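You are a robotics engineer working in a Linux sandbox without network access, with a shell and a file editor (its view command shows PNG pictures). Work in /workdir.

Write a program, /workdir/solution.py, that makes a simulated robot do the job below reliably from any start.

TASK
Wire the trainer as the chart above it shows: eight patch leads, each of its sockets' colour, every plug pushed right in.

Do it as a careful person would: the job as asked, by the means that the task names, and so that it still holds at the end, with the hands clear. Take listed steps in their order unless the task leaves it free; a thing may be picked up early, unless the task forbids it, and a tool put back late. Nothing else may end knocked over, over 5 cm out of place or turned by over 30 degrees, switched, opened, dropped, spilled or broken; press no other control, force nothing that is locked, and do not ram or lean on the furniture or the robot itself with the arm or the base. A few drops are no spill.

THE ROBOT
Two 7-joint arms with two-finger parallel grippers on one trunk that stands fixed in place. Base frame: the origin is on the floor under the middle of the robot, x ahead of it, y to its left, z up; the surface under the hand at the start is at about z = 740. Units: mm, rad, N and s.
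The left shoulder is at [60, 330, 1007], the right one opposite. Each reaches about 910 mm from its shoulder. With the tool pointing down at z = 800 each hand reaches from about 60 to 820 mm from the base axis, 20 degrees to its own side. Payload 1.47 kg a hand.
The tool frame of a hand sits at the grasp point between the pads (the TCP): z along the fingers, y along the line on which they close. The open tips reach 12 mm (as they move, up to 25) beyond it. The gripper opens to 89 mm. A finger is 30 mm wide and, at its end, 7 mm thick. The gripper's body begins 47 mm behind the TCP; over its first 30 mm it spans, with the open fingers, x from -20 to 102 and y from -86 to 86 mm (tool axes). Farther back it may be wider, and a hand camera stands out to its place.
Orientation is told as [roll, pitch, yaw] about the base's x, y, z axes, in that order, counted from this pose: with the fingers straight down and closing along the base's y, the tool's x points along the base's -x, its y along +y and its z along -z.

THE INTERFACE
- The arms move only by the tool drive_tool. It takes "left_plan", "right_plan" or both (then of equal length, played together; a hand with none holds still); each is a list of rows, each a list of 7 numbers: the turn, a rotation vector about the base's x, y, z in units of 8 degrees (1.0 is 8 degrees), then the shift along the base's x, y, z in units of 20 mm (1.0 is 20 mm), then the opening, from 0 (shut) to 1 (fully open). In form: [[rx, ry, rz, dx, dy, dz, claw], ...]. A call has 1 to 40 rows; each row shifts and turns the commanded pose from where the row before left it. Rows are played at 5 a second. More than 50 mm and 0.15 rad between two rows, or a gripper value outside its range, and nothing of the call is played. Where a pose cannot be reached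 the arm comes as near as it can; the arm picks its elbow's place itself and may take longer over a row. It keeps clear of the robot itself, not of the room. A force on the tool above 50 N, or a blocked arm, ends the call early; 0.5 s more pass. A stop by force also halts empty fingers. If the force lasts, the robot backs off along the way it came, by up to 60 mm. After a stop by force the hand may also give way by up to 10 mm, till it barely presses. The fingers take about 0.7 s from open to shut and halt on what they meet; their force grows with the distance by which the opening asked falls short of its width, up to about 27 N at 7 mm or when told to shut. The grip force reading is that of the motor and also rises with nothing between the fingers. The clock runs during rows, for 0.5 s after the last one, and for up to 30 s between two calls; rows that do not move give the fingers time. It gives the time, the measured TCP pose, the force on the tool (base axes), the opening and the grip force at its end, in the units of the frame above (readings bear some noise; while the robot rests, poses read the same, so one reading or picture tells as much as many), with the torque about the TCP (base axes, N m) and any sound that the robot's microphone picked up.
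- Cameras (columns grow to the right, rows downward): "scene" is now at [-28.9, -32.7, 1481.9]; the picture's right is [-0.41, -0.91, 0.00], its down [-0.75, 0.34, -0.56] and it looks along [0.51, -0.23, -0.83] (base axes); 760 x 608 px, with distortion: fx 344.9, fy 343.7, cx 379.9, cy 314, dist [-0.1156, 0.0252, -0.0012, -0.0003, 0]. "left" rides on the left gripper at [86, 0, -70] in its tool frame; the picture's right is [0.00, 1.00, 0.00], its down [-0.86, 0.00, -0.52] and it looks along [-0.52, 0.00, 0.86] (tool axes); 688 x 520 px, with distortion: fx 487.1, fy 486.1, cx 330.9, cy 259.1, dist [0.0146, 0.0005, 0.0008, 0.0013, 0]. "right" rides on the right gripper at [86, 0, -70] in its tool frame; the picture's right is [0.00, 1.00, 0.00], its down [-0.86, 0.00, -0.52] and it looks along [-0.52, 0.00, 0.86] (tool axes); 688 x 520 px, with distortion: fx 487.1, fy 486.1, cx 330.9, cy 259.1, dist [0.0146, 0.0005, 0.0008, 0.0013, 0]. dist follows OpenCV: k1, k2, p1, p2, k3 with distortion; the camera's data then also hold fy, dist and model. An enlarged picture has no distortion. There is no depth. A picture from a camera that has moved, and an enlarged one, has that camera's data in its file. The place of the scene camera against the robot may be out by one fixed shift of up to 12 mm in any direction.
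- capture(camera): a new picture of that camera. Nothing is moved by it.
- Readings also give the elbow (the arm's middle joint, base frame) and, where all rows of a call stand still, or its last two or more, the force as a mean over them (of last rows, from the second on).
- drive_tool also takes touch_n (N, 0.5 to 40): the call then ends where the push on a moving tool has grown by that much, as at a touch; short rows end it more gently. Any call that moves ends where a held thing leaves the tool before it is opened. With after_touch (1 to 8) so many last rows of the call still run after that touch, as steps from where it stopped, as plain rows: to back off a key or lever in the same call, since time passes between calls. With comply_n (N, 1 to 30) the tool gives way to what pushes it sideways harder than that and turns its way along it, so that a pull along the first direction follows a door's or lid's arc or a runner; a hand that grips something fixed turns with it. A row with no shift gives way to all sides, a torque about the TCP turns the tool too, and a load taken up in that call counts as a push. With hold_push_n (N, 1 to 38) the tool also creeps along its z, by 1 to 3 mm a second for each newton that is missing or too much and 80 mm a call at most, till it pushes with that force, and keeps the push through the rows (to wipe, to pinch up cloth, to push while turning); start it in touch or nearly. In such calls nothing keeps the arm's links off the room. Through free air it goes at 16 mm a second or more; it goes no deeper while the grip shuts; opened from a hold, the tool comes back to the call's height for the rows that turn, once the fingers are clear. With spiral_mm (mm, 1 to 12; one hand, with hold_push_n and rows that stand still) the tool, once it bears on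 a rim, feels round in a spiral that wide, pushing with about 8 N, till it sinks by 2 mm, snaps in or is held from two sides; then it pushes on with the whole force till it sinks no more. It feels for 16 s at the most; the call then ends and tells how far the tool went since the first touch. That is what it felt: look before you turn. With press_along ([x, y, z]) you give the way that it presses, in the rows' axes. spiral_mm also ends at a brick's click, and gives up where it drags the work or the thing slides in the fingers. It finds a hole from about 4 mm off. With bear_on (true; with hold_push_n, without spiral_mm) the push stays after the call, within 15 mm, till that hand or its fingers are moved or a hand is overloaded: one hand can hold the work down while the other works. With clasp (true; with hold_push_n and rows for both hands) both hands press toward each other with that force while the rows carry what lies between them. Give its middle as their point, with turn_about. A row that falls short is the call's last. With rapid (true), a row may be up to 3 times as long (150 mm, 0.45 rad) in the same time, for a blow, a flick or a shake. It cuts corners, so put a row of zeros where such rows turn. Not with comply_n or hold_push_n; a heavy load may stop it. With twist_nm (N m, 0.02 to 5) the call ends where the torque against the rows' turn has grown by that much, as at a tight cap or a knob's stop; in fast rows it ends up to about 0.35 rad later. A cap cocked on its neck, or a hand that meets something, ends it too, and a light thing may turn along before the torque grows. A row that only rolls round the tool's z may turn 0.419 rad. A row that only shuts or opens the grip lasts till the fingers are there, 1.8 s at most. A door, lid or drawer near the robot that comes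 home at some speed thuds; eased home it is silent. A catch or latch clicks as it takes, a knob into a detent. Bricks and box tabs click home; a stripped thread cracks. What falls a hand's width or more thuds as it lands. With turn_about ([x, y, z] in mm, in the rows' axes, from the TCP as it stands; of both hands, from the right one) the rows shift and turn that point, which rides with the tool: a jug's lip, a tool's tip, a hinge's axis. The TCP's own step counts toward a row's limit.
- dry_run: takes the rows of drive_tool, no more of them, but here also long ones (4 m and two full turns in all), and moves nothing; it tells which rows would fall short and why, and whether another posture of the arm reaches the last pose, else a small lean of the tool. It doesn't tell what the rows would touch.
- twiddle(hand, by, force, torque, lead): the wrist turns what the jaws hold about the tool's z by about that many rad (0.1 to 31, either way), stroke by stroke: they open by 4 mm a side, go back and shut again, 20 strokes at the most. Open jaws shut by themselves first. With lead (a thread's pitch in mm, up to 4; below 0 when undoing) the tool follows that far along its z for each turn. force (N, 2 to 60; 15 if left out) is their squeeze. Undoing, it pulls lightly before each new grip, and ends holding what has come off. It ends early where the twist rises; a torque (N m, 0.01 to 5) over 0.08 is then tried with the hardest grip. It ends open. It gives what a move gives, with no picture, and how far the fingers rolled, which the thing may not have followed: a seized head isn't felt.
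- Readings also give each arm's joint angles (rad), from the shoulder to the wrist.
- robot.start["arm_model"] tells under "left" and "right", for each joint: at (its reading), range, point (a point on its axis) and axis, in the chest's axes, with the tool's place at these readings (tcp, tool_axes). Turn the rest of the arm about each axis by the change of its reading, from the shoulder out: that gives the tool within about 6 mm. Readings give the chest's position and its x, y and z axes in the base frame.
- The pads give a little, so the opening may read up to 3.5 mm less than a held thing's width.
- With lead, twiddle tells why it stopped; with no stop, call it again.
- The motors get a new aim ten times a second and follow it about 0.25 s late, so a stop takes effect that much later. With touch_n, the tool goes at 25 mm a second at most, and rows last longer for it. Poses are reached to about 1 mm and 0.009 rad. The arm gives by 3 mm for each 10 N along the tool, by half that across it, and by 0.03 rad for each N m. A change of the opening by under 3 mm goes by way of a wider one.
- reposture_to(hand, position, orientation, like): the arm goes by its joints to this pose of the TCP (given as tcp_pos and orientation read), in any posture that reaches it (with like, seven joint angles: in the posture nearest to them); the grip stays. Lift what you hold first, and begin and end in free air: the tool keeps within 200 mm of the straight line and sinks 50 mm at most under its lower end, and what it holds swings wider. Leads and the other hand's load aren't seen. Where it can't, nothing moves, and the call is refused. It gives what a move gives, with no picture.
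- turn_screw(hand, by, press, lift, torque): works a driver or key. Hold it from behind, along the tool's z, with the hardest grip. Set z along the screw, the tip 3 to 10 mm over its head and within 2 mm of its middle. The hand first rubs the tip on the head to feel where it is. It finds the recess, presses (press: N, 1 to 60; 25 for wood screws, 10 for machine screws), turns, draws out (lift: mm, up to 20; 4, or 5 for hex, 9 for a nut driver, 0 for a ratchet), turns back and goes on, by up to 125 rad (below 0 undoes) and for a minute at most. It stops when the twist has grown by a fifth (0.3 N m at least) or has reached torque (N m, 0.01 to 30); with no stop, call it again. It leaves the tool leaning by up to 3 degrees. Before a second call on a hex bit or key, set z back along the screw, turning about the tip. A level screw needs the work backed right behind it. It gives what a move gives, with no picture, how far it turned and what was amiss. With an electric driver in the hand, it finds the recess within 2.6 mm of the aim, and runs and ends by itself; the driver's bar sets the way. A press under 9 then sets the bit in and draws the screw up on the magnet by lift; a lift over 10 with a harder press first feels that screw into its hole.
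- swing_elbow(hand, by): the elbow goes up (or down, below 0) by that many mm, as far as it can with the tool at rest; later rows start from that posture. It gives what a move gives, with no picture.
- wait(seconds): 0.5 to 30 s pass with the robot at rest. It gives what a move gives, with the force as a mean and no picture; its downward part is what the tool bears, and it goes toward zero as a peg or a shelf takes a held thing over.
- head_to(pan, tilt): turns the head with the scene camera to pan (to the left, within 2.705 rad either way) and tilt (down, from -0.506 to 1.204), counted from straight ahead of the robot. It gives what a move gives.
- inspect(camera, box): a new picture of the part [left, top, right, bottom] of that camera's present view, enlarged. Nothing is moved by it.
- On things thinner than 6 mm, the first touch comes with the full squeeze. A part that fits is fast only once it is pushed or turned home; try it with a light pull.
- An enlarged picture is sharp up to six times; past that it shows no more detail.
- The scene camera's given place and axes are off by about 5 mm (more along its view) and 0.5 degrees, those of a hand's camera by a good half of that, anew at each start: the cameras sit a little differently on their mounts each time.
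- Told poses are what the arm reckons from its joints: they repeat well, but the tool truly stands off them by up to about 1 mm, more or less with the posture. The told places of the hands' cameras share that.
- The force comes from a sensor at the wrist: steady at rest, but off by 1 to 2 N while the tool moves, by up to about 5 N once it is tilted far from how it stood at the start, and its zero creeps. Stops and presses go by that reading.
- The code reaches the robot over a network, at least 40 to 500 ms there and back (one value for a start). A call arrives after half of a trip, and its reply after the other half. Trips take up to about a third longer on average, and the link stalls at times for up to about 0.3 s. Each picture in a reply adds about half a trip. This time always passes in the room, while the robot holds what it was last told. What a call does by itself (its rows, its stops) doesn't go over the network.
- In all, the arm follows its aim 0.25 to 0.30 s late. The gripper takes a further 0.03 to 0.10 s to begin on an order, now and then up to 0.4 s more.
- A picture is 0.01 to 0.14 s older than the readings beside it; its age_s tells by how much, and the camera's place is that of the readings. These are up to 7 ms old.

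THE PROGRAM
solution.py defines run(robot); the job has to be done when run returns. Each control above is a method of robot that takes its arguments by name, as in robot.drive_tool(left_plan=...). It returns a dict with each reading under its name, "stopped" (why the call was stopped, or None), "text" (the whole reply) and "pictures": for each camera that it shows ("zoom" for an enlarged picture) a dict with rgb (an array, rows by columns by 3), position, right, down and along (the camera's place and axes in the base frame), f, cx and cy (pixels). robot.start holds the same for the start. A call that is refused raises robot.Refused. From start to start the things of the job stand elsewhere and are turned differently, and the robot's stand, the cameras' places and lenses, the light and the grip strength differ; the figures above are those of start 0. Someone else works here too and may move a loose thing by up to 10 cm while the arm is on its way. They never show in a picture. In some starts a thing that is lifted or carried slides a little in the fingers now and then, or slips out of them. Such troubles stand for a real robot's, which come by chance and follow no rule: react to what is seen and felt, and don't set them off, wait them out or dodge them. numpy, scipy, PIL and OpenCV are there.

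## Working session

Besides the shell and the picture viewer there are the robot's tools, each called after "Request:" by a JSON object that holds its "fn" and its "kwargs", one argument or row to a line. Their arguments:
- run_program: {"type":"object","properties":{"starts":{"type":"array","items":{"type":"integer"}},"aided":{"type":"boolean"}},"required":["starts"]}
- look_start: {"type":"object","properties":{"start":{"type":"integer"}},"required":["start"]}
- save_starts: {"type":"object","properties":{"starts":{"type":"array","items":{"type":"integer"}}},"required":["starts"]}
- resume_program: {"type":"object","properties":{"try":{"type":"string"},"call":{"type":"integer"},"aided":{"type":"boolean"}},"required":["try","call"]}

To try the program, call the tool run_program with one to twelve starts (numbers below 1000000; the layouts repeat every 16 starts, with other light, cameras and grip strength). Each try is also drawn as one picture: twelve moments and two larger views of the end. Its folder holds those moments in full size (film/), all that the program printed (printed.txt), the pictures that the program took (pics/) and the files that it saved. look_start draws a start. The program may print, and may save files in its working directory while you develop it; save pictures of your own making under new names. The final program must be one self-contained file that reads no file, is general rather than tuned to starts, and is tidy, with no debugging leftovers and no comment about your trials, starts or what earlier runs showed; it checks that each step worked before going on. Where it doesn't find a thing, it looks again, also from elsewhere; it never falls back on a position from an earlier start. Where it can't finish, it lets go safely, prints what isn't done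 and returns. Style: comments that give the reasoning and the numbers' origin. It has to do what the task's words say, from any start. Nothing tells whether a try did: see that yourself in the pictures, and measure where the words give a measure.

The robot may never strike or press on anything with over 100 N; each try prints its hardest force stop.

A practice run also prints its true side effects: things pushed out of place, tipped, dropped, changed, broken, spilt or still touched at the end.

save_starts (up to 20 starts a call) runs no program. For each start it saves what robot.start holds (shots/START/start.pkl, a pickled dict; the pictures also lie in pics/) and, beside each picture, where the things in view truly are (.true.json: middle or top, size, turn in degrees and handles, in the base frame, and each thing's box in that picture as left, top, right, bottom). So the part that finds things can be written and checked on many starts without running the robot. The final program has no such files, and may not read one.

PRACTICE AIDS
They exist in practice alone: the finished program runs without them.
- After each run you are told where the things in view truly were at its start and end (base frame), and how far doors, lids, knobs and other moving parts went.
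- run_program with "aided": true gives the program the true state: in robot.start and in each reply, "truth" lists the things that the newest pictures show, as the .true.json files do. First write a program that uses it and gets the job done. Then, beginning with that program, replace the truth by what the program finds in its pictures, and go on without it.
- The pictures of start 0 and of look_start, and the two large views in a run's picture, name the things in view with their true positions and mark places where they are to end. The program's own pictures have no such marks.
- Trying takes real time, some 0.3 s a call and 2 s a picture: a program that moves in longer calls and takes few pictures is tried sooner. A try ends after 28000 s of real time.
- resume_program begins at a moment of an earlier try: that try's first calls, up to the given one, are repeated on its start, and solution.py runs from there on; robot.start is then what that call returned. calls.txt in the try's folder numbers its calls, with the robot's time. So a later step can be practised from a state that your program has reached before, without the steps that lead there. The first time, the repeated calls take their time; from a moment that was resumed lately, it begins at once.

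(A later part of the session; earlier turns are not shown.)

View /workdir/tmp/a.png

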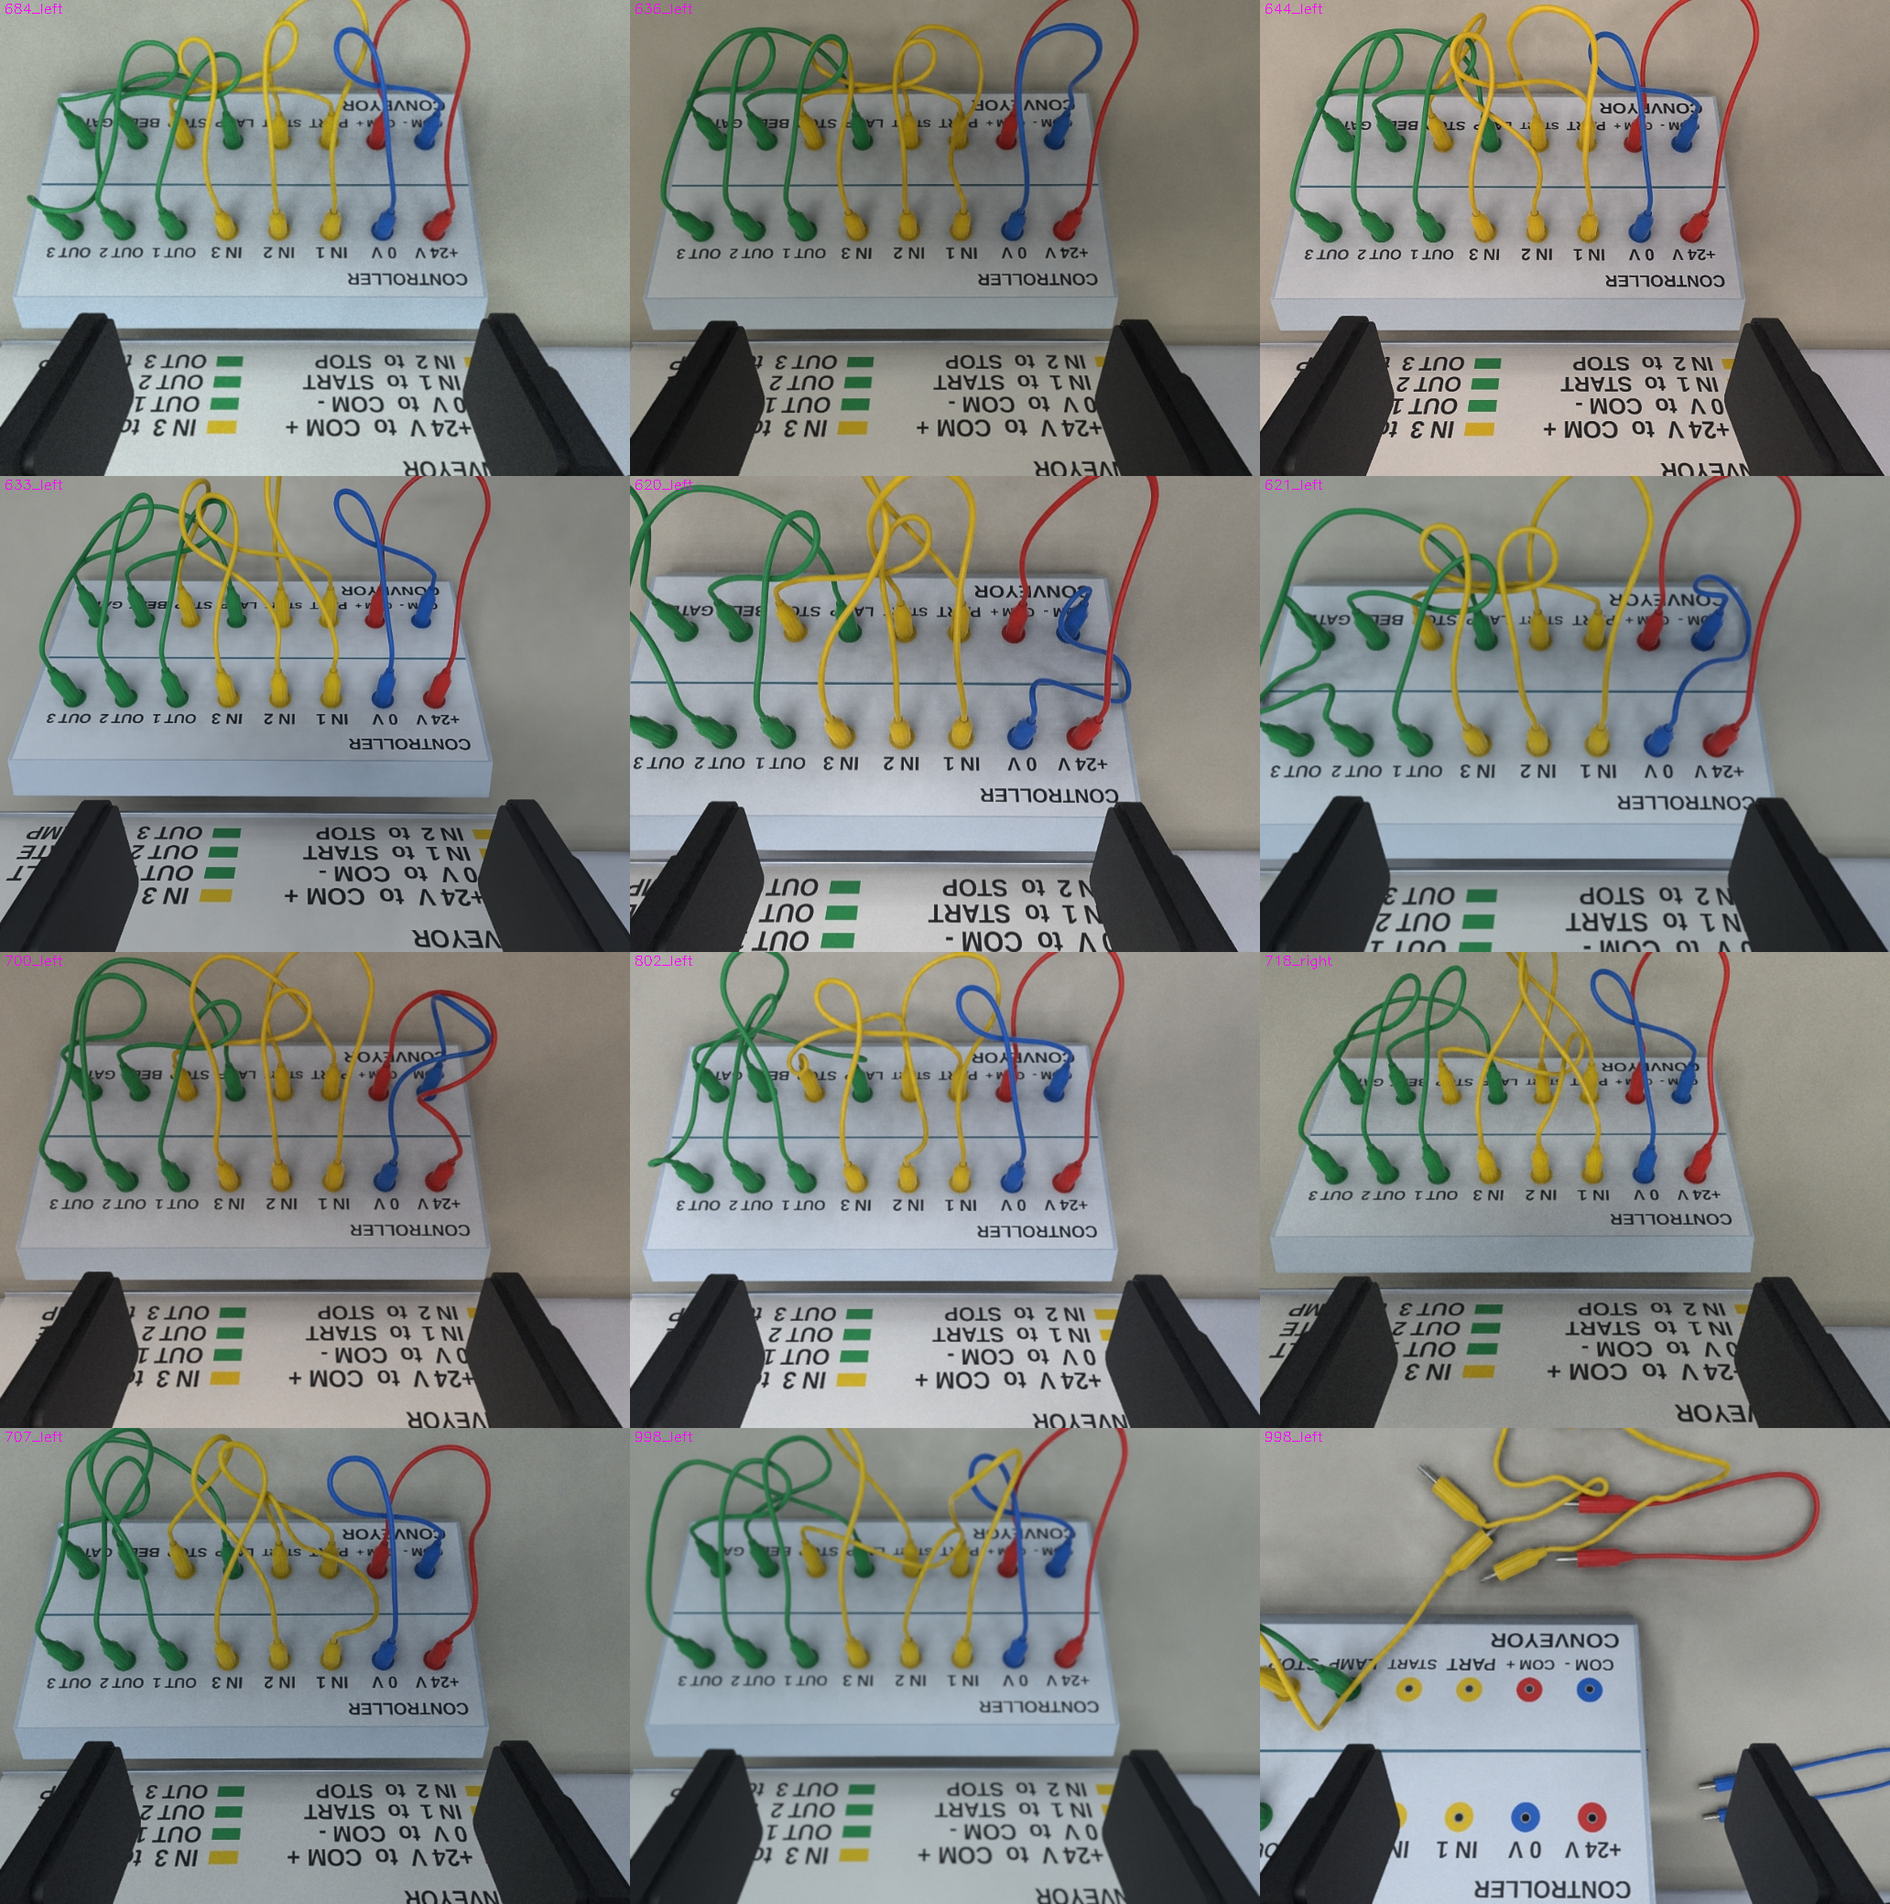

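```bash
cd /workdir; cmp solution.py tmp/final_v10.py && echo same_as_v10; wc -l solution.py; python -m py_compile solution.py && echo compiles; grep -nE "open\(|np\.load|pickle|imwrite|truth|DEV|time\.time|start [0-9]+|trial|earlier run" solution.py | head -20; ls -d */ | head -40
```

```text
same_as_v10
2543 solution.py
compiles
505:        trial = Bench(x[:3], x[3])
506:        off = [(view.project(trial.point(SOCKETS[list(seen)])) - np.array(list(seen.values()))).ravel()
__pycache__/
dev/
pics/
runs/
shots/
src/
src_v1/
src_v10/
src_v2/
src_v3/
src_v4/
src_v5/
src_v6/
src_v7/
src_v7b/
src_v8/
src_v9/
start0/
tmp/
```

```bash
cd /workdir; ls runs | tail -5; for r in $(ls -d runs/024* runs/027* 2>/dev/null); do if [ -f $r/calls.txt ]; then ds=$r; else ds=$(ls -d $r/*/); fi; for d in $ds; do [ -f $d/calls.txt ] && echo "$d calls=$(wc -l < $d/calls.txt) pics=$(ls $d/pics/*.png 2>/dev/null | wc -l) last: $(tail -1 $d/calls.txt | cut -c1-50) mtime $(date -u -r $d/calls.txt +%T)"; done; done
```

```text
027_start92
027_start94
027_start95
027_start96
027_start97
runs/024_start72 calls=585 pics=104 last: 585 1135.8 s reposture_to mtime 00:00:00
runs/024_start73 calls=569 pics=98 last: 569 1095.6 s reposture_to mtime 00:00:00
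runs/024_start74 calls=558 pics=97 last: 558 1057.4 s reposture_to mtime 00:00:00
runs/024_start75 calls=590 pics=104 last: 590 1263.1 s reposture_to mtime 00:00:00
runs/024_start76 calls=586 pics=99 last: 586 1300.5 s reposture_to mtime 00:00:00
runs/024_start77 calls=597 pics=101 last: 597 1106.7 s reposture_to mtime 00:00:00
runs/024_start78 calls=602 pics=100 last: 602 1196.2 s reposture_to mtime 00:00:00
runs/024_start79 calls=621 pics=103 last: 621 1244.3 s reposture_to mtime 00:00:00
runs/024_start80 calls=688 pics=112 last: 688 1407.2 s reposture_to mtime 00:00:00
runs/024_start81 calls=620 pics=108 last: 620 1150.8 s reposture_to mtime 00:00:00
runs/024_start82 calls=834 pics=132 last: 834 2012.9 s reposture_to mtime 00:00:00
runs/024_start83 calls=615 pics=110 last: 615 1258.1 s reposture_to mtime 00:00:00
runs/027_start114 calls=925 pics=150 last: 925 2214.7 s reposture_to mtime 00:00:00
runs/027_start84 calls=624 pics=114 last: 624 1179.1 s reposture_to mtime 00:00:00
runs/027_start85 calls=583 pics=101 last: 583 1126.6 s reposture_to mtime 00:00:00
runs/027_start86 calls=593 pics=102 last: 593 1100.3 s reposture_to mtime 00:00:00
runs/027_start87 calls=578 pics=98 last: 578 1125.6 s reposture_to mtime 00:00:00
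runs/027_start89 calls=563 pics=98 last: 563 1081.2 s reposture_to mtime 00:00:00
runs/027_start91 calls=1627 pics=311 last: 1627 3583.1 s reposture_to mtime 00:00:00
runs/027_start92 calls=560 pics=96 last: 560 1229.2 s reposture_to mtime 00:00:00
runs/027_start94 calls=641 pics=111 last: 641 1360.3 s reposture_to mtime 00:00:00
runs/027_start95 calls=741 pics=126 last: 741 1546.7 s reposture_to mtime 00:00:00
runs/027_start96 calls=662 pics=112 last: 662 1430.3 s reposture_to mtime 00:00:00
runs/027_start97 calls=646 pics=109 last: 646 1481.8 s reposture_to mtime 00:00:00
```

Request:
{"fn": "run_program", "kwargs": {
  "starts": [88,90,93,115]
}}

```text
start 88: the program ran to its end; ended at 1467 s after 677 calls; force stops 0; side effects: none; picture: runs/028_start88/film.png
truly, at the start (base frame, mm): red patch lead middle [402.0, 340.0, 743.0]; red plug middle [402.0, 238.0, 746.0], turned 10.0 degrees; red plug middle [439.0, 245.0, 746.0], turned 10.0 degrees; blue patch lead middle [602.0, 492.0, 743.0]; blue plug middle [639.0, 397.0, 746.0], turned 32.0 degrees; blue plug middle [671.0, 418.0, 746.0], turned 32.0 degrees; yellow patch lead middle [495.0, 366.0, 743.0]; yellow plug middle [490.0, 265.0, 746.0], turned 8.0 degrees; yellow plug middle [528.0, 270.0, 746.0], turned 8.0 degrees; yellow patch lead middle [570.0, -254.0, 743.0]; yellow plug middle [557.0, -154.0, 746.0], turned -4.0 degrees; yellow plug middle [595.0, -156.0, 746.0], turned -4.0 degrees; yellow patch lead middle [533.0, 454.0, 743.0]; yellow plug middle [536.0, 353.0, 746.0], turned 13.0 degrees; yellow plug middle [573.0, 361.0, 746.0], turned 13.0 degrees; green patch lead middle [492.0, -252.0, 743.0]
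truly, at the end (base frame, mm): red patch lead middle [519.0, 248.0, 869.0]; red plug middle [628.0, 257.0, 867.0], turned -45.0 degrees; red plug middle [568.0, 215.0, 808.0], turned 98.0 degrees; blue patch lead middle [532.0, 208.0, 878.0]; blue plug middle [568.0, 257.0, 807.0], turned 98.0 degrees; blue plug middle [628.0, 215.0, 867.0], turned 98.0 degrees; yellow patch lead middle [582.0, 136.0, 883.0]; yellow plug middle [568.0, 131.0, 807.0], turned 98.0 degrees; yellow plug middle [628.0, 173.0, 868.0], turned -25.0 degrees; yellow patch lead middle [531.0, 107.0, 868.0]; yellow plug middle [568.0, 47.0, 808.0], turned 114.0 degrees; yellow plug middle [628.0, 131.0, 867.0], turned 111.0 degrees; yellow patch lead middle [530.0, 115.0, 868.0]; yellow plug middle [568.0, 173.0, 807.0], turned 99.0 degrees; yellow plug middle [628.0, 89.0, 867.0], turned 97.0 degrees; green patch lead middle [545.0, 62.0, 875.0]
  98 s  The lower row's socket 4 has its plug.
 186 s  The lower row's socket 5 has its plug.
 268 s  The lower row's socket 6 has its plug.
 323 s  The upper row's socket 4 has its plug.
 391 s  The lower row's socket 7 has its plug.
 431 s  Setback: the free green plug couldn't be taken as it lay.
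 487 s  The upper row's socket 6 has its plug.
 559 s  The lower row's socket 8 has its plug.
 615 s  The upper row's socket 7 has its plug.
 669 s  The upper row's socket 8 has its plug.
 741 s  The lower row's socket 3 has its plug.
 798 s  The upper row's socket 5 has its plug.
 870 s  Setback: the yellow plug keeps sliding from between the fingers.
 922 s  Setback: the free yellow plug couldn't be taken as it lay.
1048 s  Setback: the pin didn't go into the upper row's socket 3.
1142 s  The upper row's socket 3 has its plug.
1221 s  The lower row's socket 2 has its plug.
1308 s  The lower row's socket 1 has its plug.
1345 s  Setback: the free blue plug couldn't be taken as it lay.
1404 s  The upper row's socket 2 has its plug.
1453 s  The upper row's socket 1 has its plug.
1467 s  All eight leads are in.

start 90: the program ran to its end; ended at 1268 s after 573 calls; force stops 0; side effects: none; picture: runs/028_start90/film.png
truly, at the start (base frame, mm): red patch lead middle [510.0, 508.0, 743.0]; red plug middle [476.0, 413.0, 746.0], turned -9.0 degrees; red plug middle [513.0, 407.0, 746.0], turned -9.0 degrees; blue patch lead middle [714.0, 634.0, 743.0]; blue plug middle [642.0, 562.0, 746.0], turned -34.0 degrees; blue plug middle [673.0, 541.0, 746.0], turned -34.0 degrees; yellow patch lead middle [444.0, 593.0, 743.0]; yellow plug middle [428.0, 493.0, 746.0], turned 2.0 degrees; yellow plug middle [466.0, 494.0, 746.0], turned 2.0 degrees; yellow patch lead middle [574.0, -59.0, 743.0]; yellow plug middle [553.0, 40.0, 746.0], turned 1.0 degrees; yellow plug middle [591.0, 40.0, 746.0], turned 1.0 degrees; yellow patch lead middle [560.0, 653.0, 743.0]; yellow plug middle [550.0, 552.0, 746.0], turned 5.0 degrees; yellow plug middle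 [588.0, 555.0, 746.0], turned 5.0 degrees; green patch lead middle [531.0, -133.0, 743.0]
truly, at the end (base frame, mm): red patch lead middle [521.0, 389.0, 878.0]; red plug middle [568.0, 365.0, 808.0], turned 99.0 degrees; red plug middle [628.0, 407.0, 868.0], turned 114.0 degrees; blue patch lead middle [529.0, 371.0, 886.0]; blue plug middle [568.0, 407.0, 808.0], turned 99.0 degrees; blue plug middle [628.0, 365.0, 867.0], turned 102.0 degrees; yellow patch lead middle [523.0, 297.0, 888.0]; yellow plug middle [568.0, 281.0, 808.0], turned 98.0 degrees; yellow plug middle [628.0, 323.0, 868.0], turned 103.0 degrees; yellow patch lead middle [534.0, 263.0, 870.0]; yellow plug middle [568.0, 197.0, 808.0], turned 115.0 degrees; yellow plug middle [628.0, 281.0, 868.0], turned -166.0 degrees; yellow patch lead middle [523.0, 272.0, 877.0]; yellow plug middle [628.0, 239.0, 867.0], turned -44.0 degrees; yellow plug middle [568.0, 323.0, 808.0], turned 98.0 degrees; green patch lead middle [534.0, 205.0, 879.0]
  97 s  The lower row's socket 4 has its plug.
 208 s  The lower row's socket 5 has its plug.
 300 s  The lower row's socket 6 has its plug.
 367 s  The upper row's socket 4 has its plug.
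 448 s  The lower row's socket 7 has its plug.
 510 s  The upper row's socket 6 has its plug.
 559 s  Setback: a lead had to be moved first.
 646 s  The lower row's socket 8 has its plug.
 705 s  The upper row's socket 7 has its plug.
 773 s  The upper row's socket 8 has its plug.
 849 s  The lower row's socket 3 has its plug.
 906 s  The upper row's socket 5 has its plug.
 958 s  The upper row's socket 3 has its plug.
1027 s  The lower row's socket 2 has its plug.
1072 s  Setback: a lead had to be moved first.
1146 s  The lower row's socket 1 has its plug.
1202 s  The upper row's socket 2 has its plug.
1253 s  The upper row's socket 1 has its plug.
1267 s  All eight leads are in.

start 93: the program ran to its end; ended at 1139 s after 614 calls; force stops 0; side effects: none; picture: runs/028_start93/film.png
truly, at the start (base frame, mm): red patch lead middle [458.0, 539.0, 745.0]; red plug middle [421.0, 443.0, 746.0], turned -6.0 degrees; red plug middle [459.0, 439.0, 746.0], turned -6.0 degrees; blue patch lead middle [609.0, 690.0, 743.0]; blue plug middle [600.0, 589.0, 746.0], turned 5.0 degrees; blue plug middle [637.0, 593.0, 746.0], turned 5.0 degrees; yellow patch lead middle [388.0, 627.0, 743.0]; yellow plug middle [392.0, 526.0, 746.0], turned 13.0 degrees; yellow plug middle [429.0, 535.0, 746.0], turned 13.0 degrees; yellow patch lead middle [445.0, 98.0, 745.0]; yellow plug middle [403.0, 190.0, 746.0], turned 13.0 degrees; yellow plug middle [440.0, 198.0, 746.0], turned 13.0 degrees; yellow patch lead middle [531.0, 620.0, 743.0]; yellow plug middle [517.0, 520.0, 746.0], turned 3.0 degrees; yellow plug middle [554.0, 521.0, 746.0], turned 3.0 degrees; green patch lead middle [522.0, 2.0, 743.0]
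truly, at the end (base frame, mm): red patch lead middle [474.0, 444.0, 887.0]; red plug middle [518.0, 415.0, 807.0], turned 98.0 degrees; red plug middle [578.0, 457.0, 868.0], turned 103.0 degrees; blue patch lead middle [481.0, 411.0, 881.0]; blue plug middle [518.0, 457.0, 807.0], turned 99.0 degrees; blue plug middle [578.0, 415.0, 868.0], turned 98.0 degrees; yellow patch lead middle [482.0, 314.0, 882.0]; yellow plug middle [518.0, 373.0, 807.0], turned 99.0 degrees; yellow plug middle [578.0, 289.0, 868.0], turned 97.0 degrees; yellow patch lead middle [475.0, 285.0, 881.0]; yellow plug middle [578.0, 331.0, 868.0], turned -44.0 degrees; yellow plug middle [518.0, 247.0, 808.0], turned 115.0 degrees; yellow patch lead middle [472.0, 354.0, 883.0]; yellow plug middle [518.0, 331.0, 807.0], turned 98.0 degrees; yellow plug middle [578.0, 373.0, 868.0], turned 97.0 degrees; green patch lead middle [471.0, 228.0, 881.0]
  80 s  The lower row's socket 4 has its plug.
 156 s  The lower row's socket 5 has its plug.
 235 s  The lower row's socket 6 has its plug.
 294 s  The upper row's socket 4 has its plug.
 373 s  The lower row's socket 7 has its plug.
 425 s  The upper row's socket 6 has its plug.
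 469 s  Setback: a lead had to be moved first.
 542 s  The lower row's socket 8 has its plug.
 594 s  The upper row's socket 7 has its plug.
 644 s  The upper row's socket 8 has its plug.
 711 s  The lower row's socket 3 has its plug.
 781 s  The upper row's socket 5 has its plug.
 841 s  The upper row's socket 3 has its plug.
 906 s  The lower row's socket 2 has its plug.
 980 s  The lower row's socket 1 has its plug.
1014 s  Setback: the free blue plug couldn't be taken as it lay.
1070 s  The upper row's socket 2 has its plug.
1125 s  The upper row's socket 1 has its plug.
1139 s  All eight leads are in.

start 115: the program ran to its end; ended at 1571 s after 720 calls; force stops 0; side effects: none; picture: runs/028_start115/film.png
truly, at the start (base frame, mm): red patch lead middle [504.0, 397.0, 743.0]; red plug middle [471.0, 301.0, 746.0], turned -9.0 degrees; red plug middle [508.0, 296.0, 746.0], turned -9.0 degrees; blue patch lead middle [732.0, 543.0, 743.0]; blue plug middle [699.0, 447.0, 746.0], turned -8.0 degrees; blue plug middle [736.0, 442.0, 746.0], turned -8.0 degrees; yellow patch lead middle [537.0, 495.0, 744.0]; yellow plug middle [500.0, 401.0, 746.0], turned -14.0 degrees; yellow plug middle [534.0, 395.0, 746.0], turned -10.0 degrees; yellow patch lead middle [511.0, -97.0, 743.0]; yellow plug middle [521.0, 4.0, 746.0], turned -16.0 degrees; yellow plug middle [557.0, -7.0, 746.0], turned -16.0 degrees; yellow patch lead middle [584.0, 472.0, 743.0]; yellow plug middle [602.0, 373.0, 746.0], turned 19.0 degrees; yellow plug middle [637.0, 386.0, 746.0], turned 22.0 degrees; green patch lead middle [617.0, -169.0, 743.0]
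truly, at the end (base frame, mm): red patch lead middle [570.0, 296.0, 868.0]; red plug middle [678.0, 307.0, 868.0], turned -19.0 degrees; red plug middle [618.0, 265.0, 807.0], turned 99.0 degrees; blue patch lead middle [585.0, 255.0, 875.0]; blue plug middle [618.0, 307.0, 807.0], turned 106.0 degrees; blue plug middle [678.0, 265.0, 867.0], turned 108.0 degrees; yellow patch lead middle [583.0, 161.0, 878.0]; yellow plug middle [618.0, 223.0, 808.0], turned 98.0 degrees; yellow plug middle [678.0, 139.0, 867.0], turned 102.0 degrees; yellow patch lead middle [576.0, 144.0, 874.0]; yellow plug middle [678.0, 181.0, 867.0], turned -81.0 degrees; yellow plug middle [618.0, 97.0, 808.0], turned 115.0 degrees; yellow patch lead middle [613.0, 177.0, 904.0]; yellow plug middle [618.0, 181.0, 807.0], turned 98.0 degrees; yellow plug middle [678.0, 223.0, 867.0], turned 52.0 degrees; green patch lead middle [578.0, 63.0, 852.0]
 106 s  The lower row's socket 4 has its plug.
 197 s  The lower row's socket 5 has its plug.
 284 s  The lower row's socket 6 has its plug.
 325 s  Setback: the free yellow plug couldn't be taken as it lay.
 386 s  The upper row's socket 4 has its plug.
 469 s  The lower row's socket 7 has its plug.
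 508 s  Setback: the free green plug couldn't be taken as it lay.
 566 s  The upper row's socket 6 has its plug.
 610 s  Setback: a lead had to be moved first.
 698 s  The lower row's socket 8 has its plug.
 802 s  The upper row's socket 7 has its plug.
 857 s  The upper row's socket 8 has its plug.
 929 s  The lower row's socket 3 has its plug.
1007 s  The upper row's socket 5 has its plug.
1136 s  Setback: the pin didn't go into the upper row's socket 3.
1263 s  The upper row's socket 3 has its plug.
1332 s  The lower row's socket 2 has its plug.
1378 s  Setback: a lead had to be moved first.
1452 s  The lower row's socket 1 has its plug.
1507 s  The upper row's socket 2 has its plug.
1556 s  The upper row's socket 1 has its plug.
1571 s  All eight leads are in.
```

```bash
cd /workdir; cmp solution.py tmp/final_v10.py && echo same; timeout 10 python -c "
import glob
from PIL import Image
M=Image.new('RGB',(1376,1040))
for i,s in enumerate([88,90,93,115]):
    f=sorted(p for p in glob.glob(f'runs/028_start{s}/pics/*.png') if 'left' in p or 'right' in p)[-1]
    print(f); M.paste(Image.open(f).convert('RGB').resize((688,520)),(688*(i%2),520*(i//2)))
M.save('tmp/last4.png')"
```

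```text
same
runs/028_start88/pics/734_left.png
runs/028_start90/pics/628_left.png
runs/028_start93/pics/666_left.png
runs/028_start115/pics/775_left.png
```

View /workdir/tmp/last4.png

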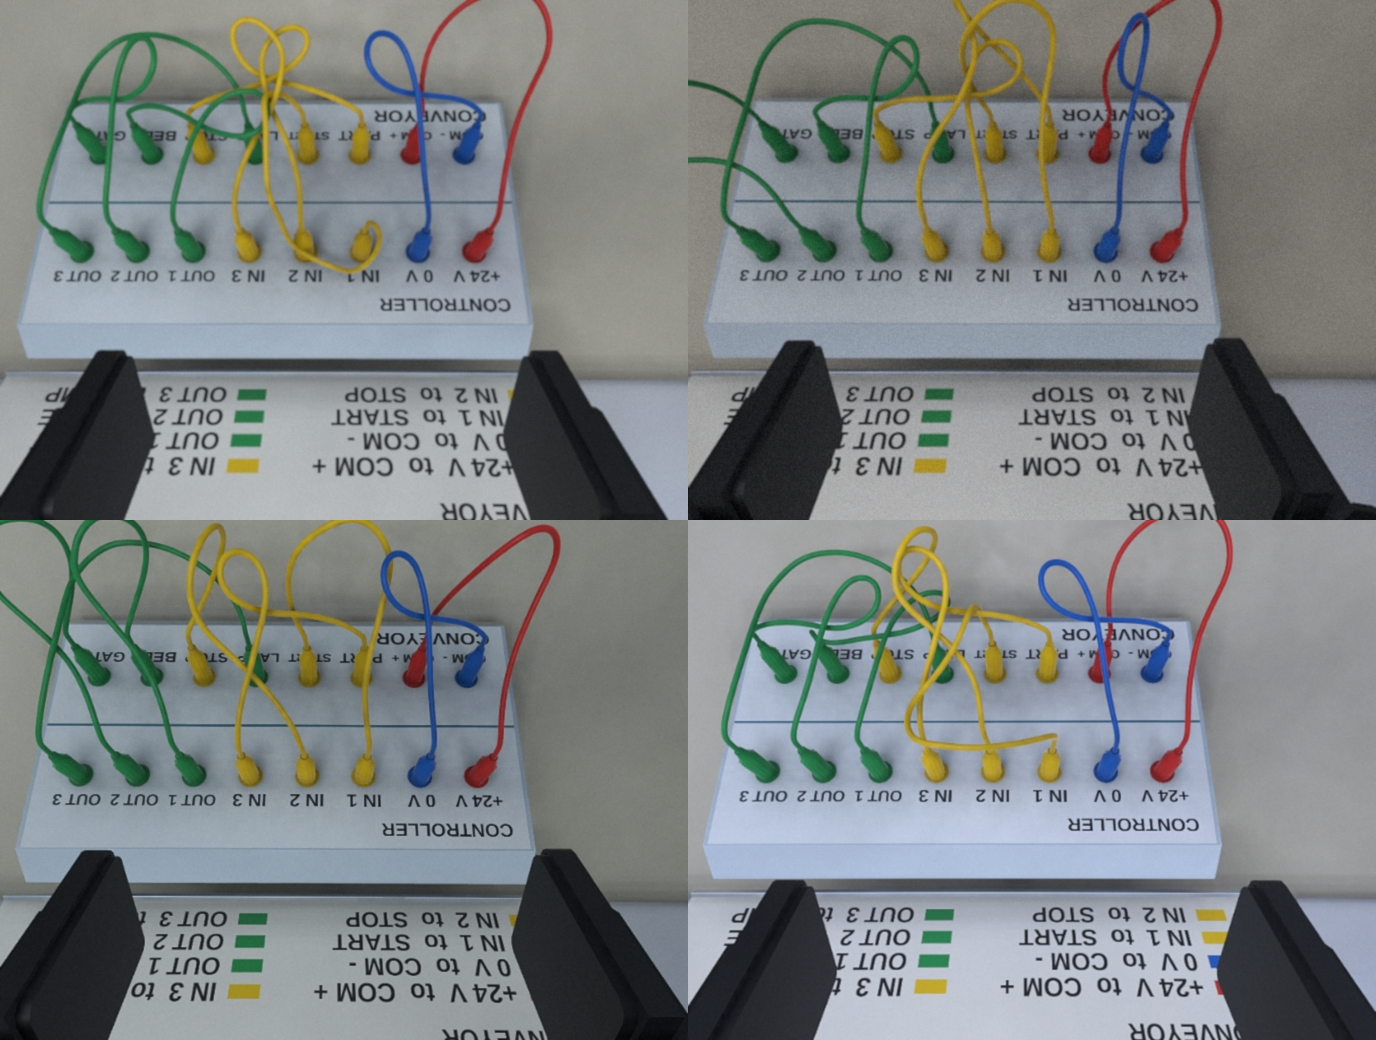

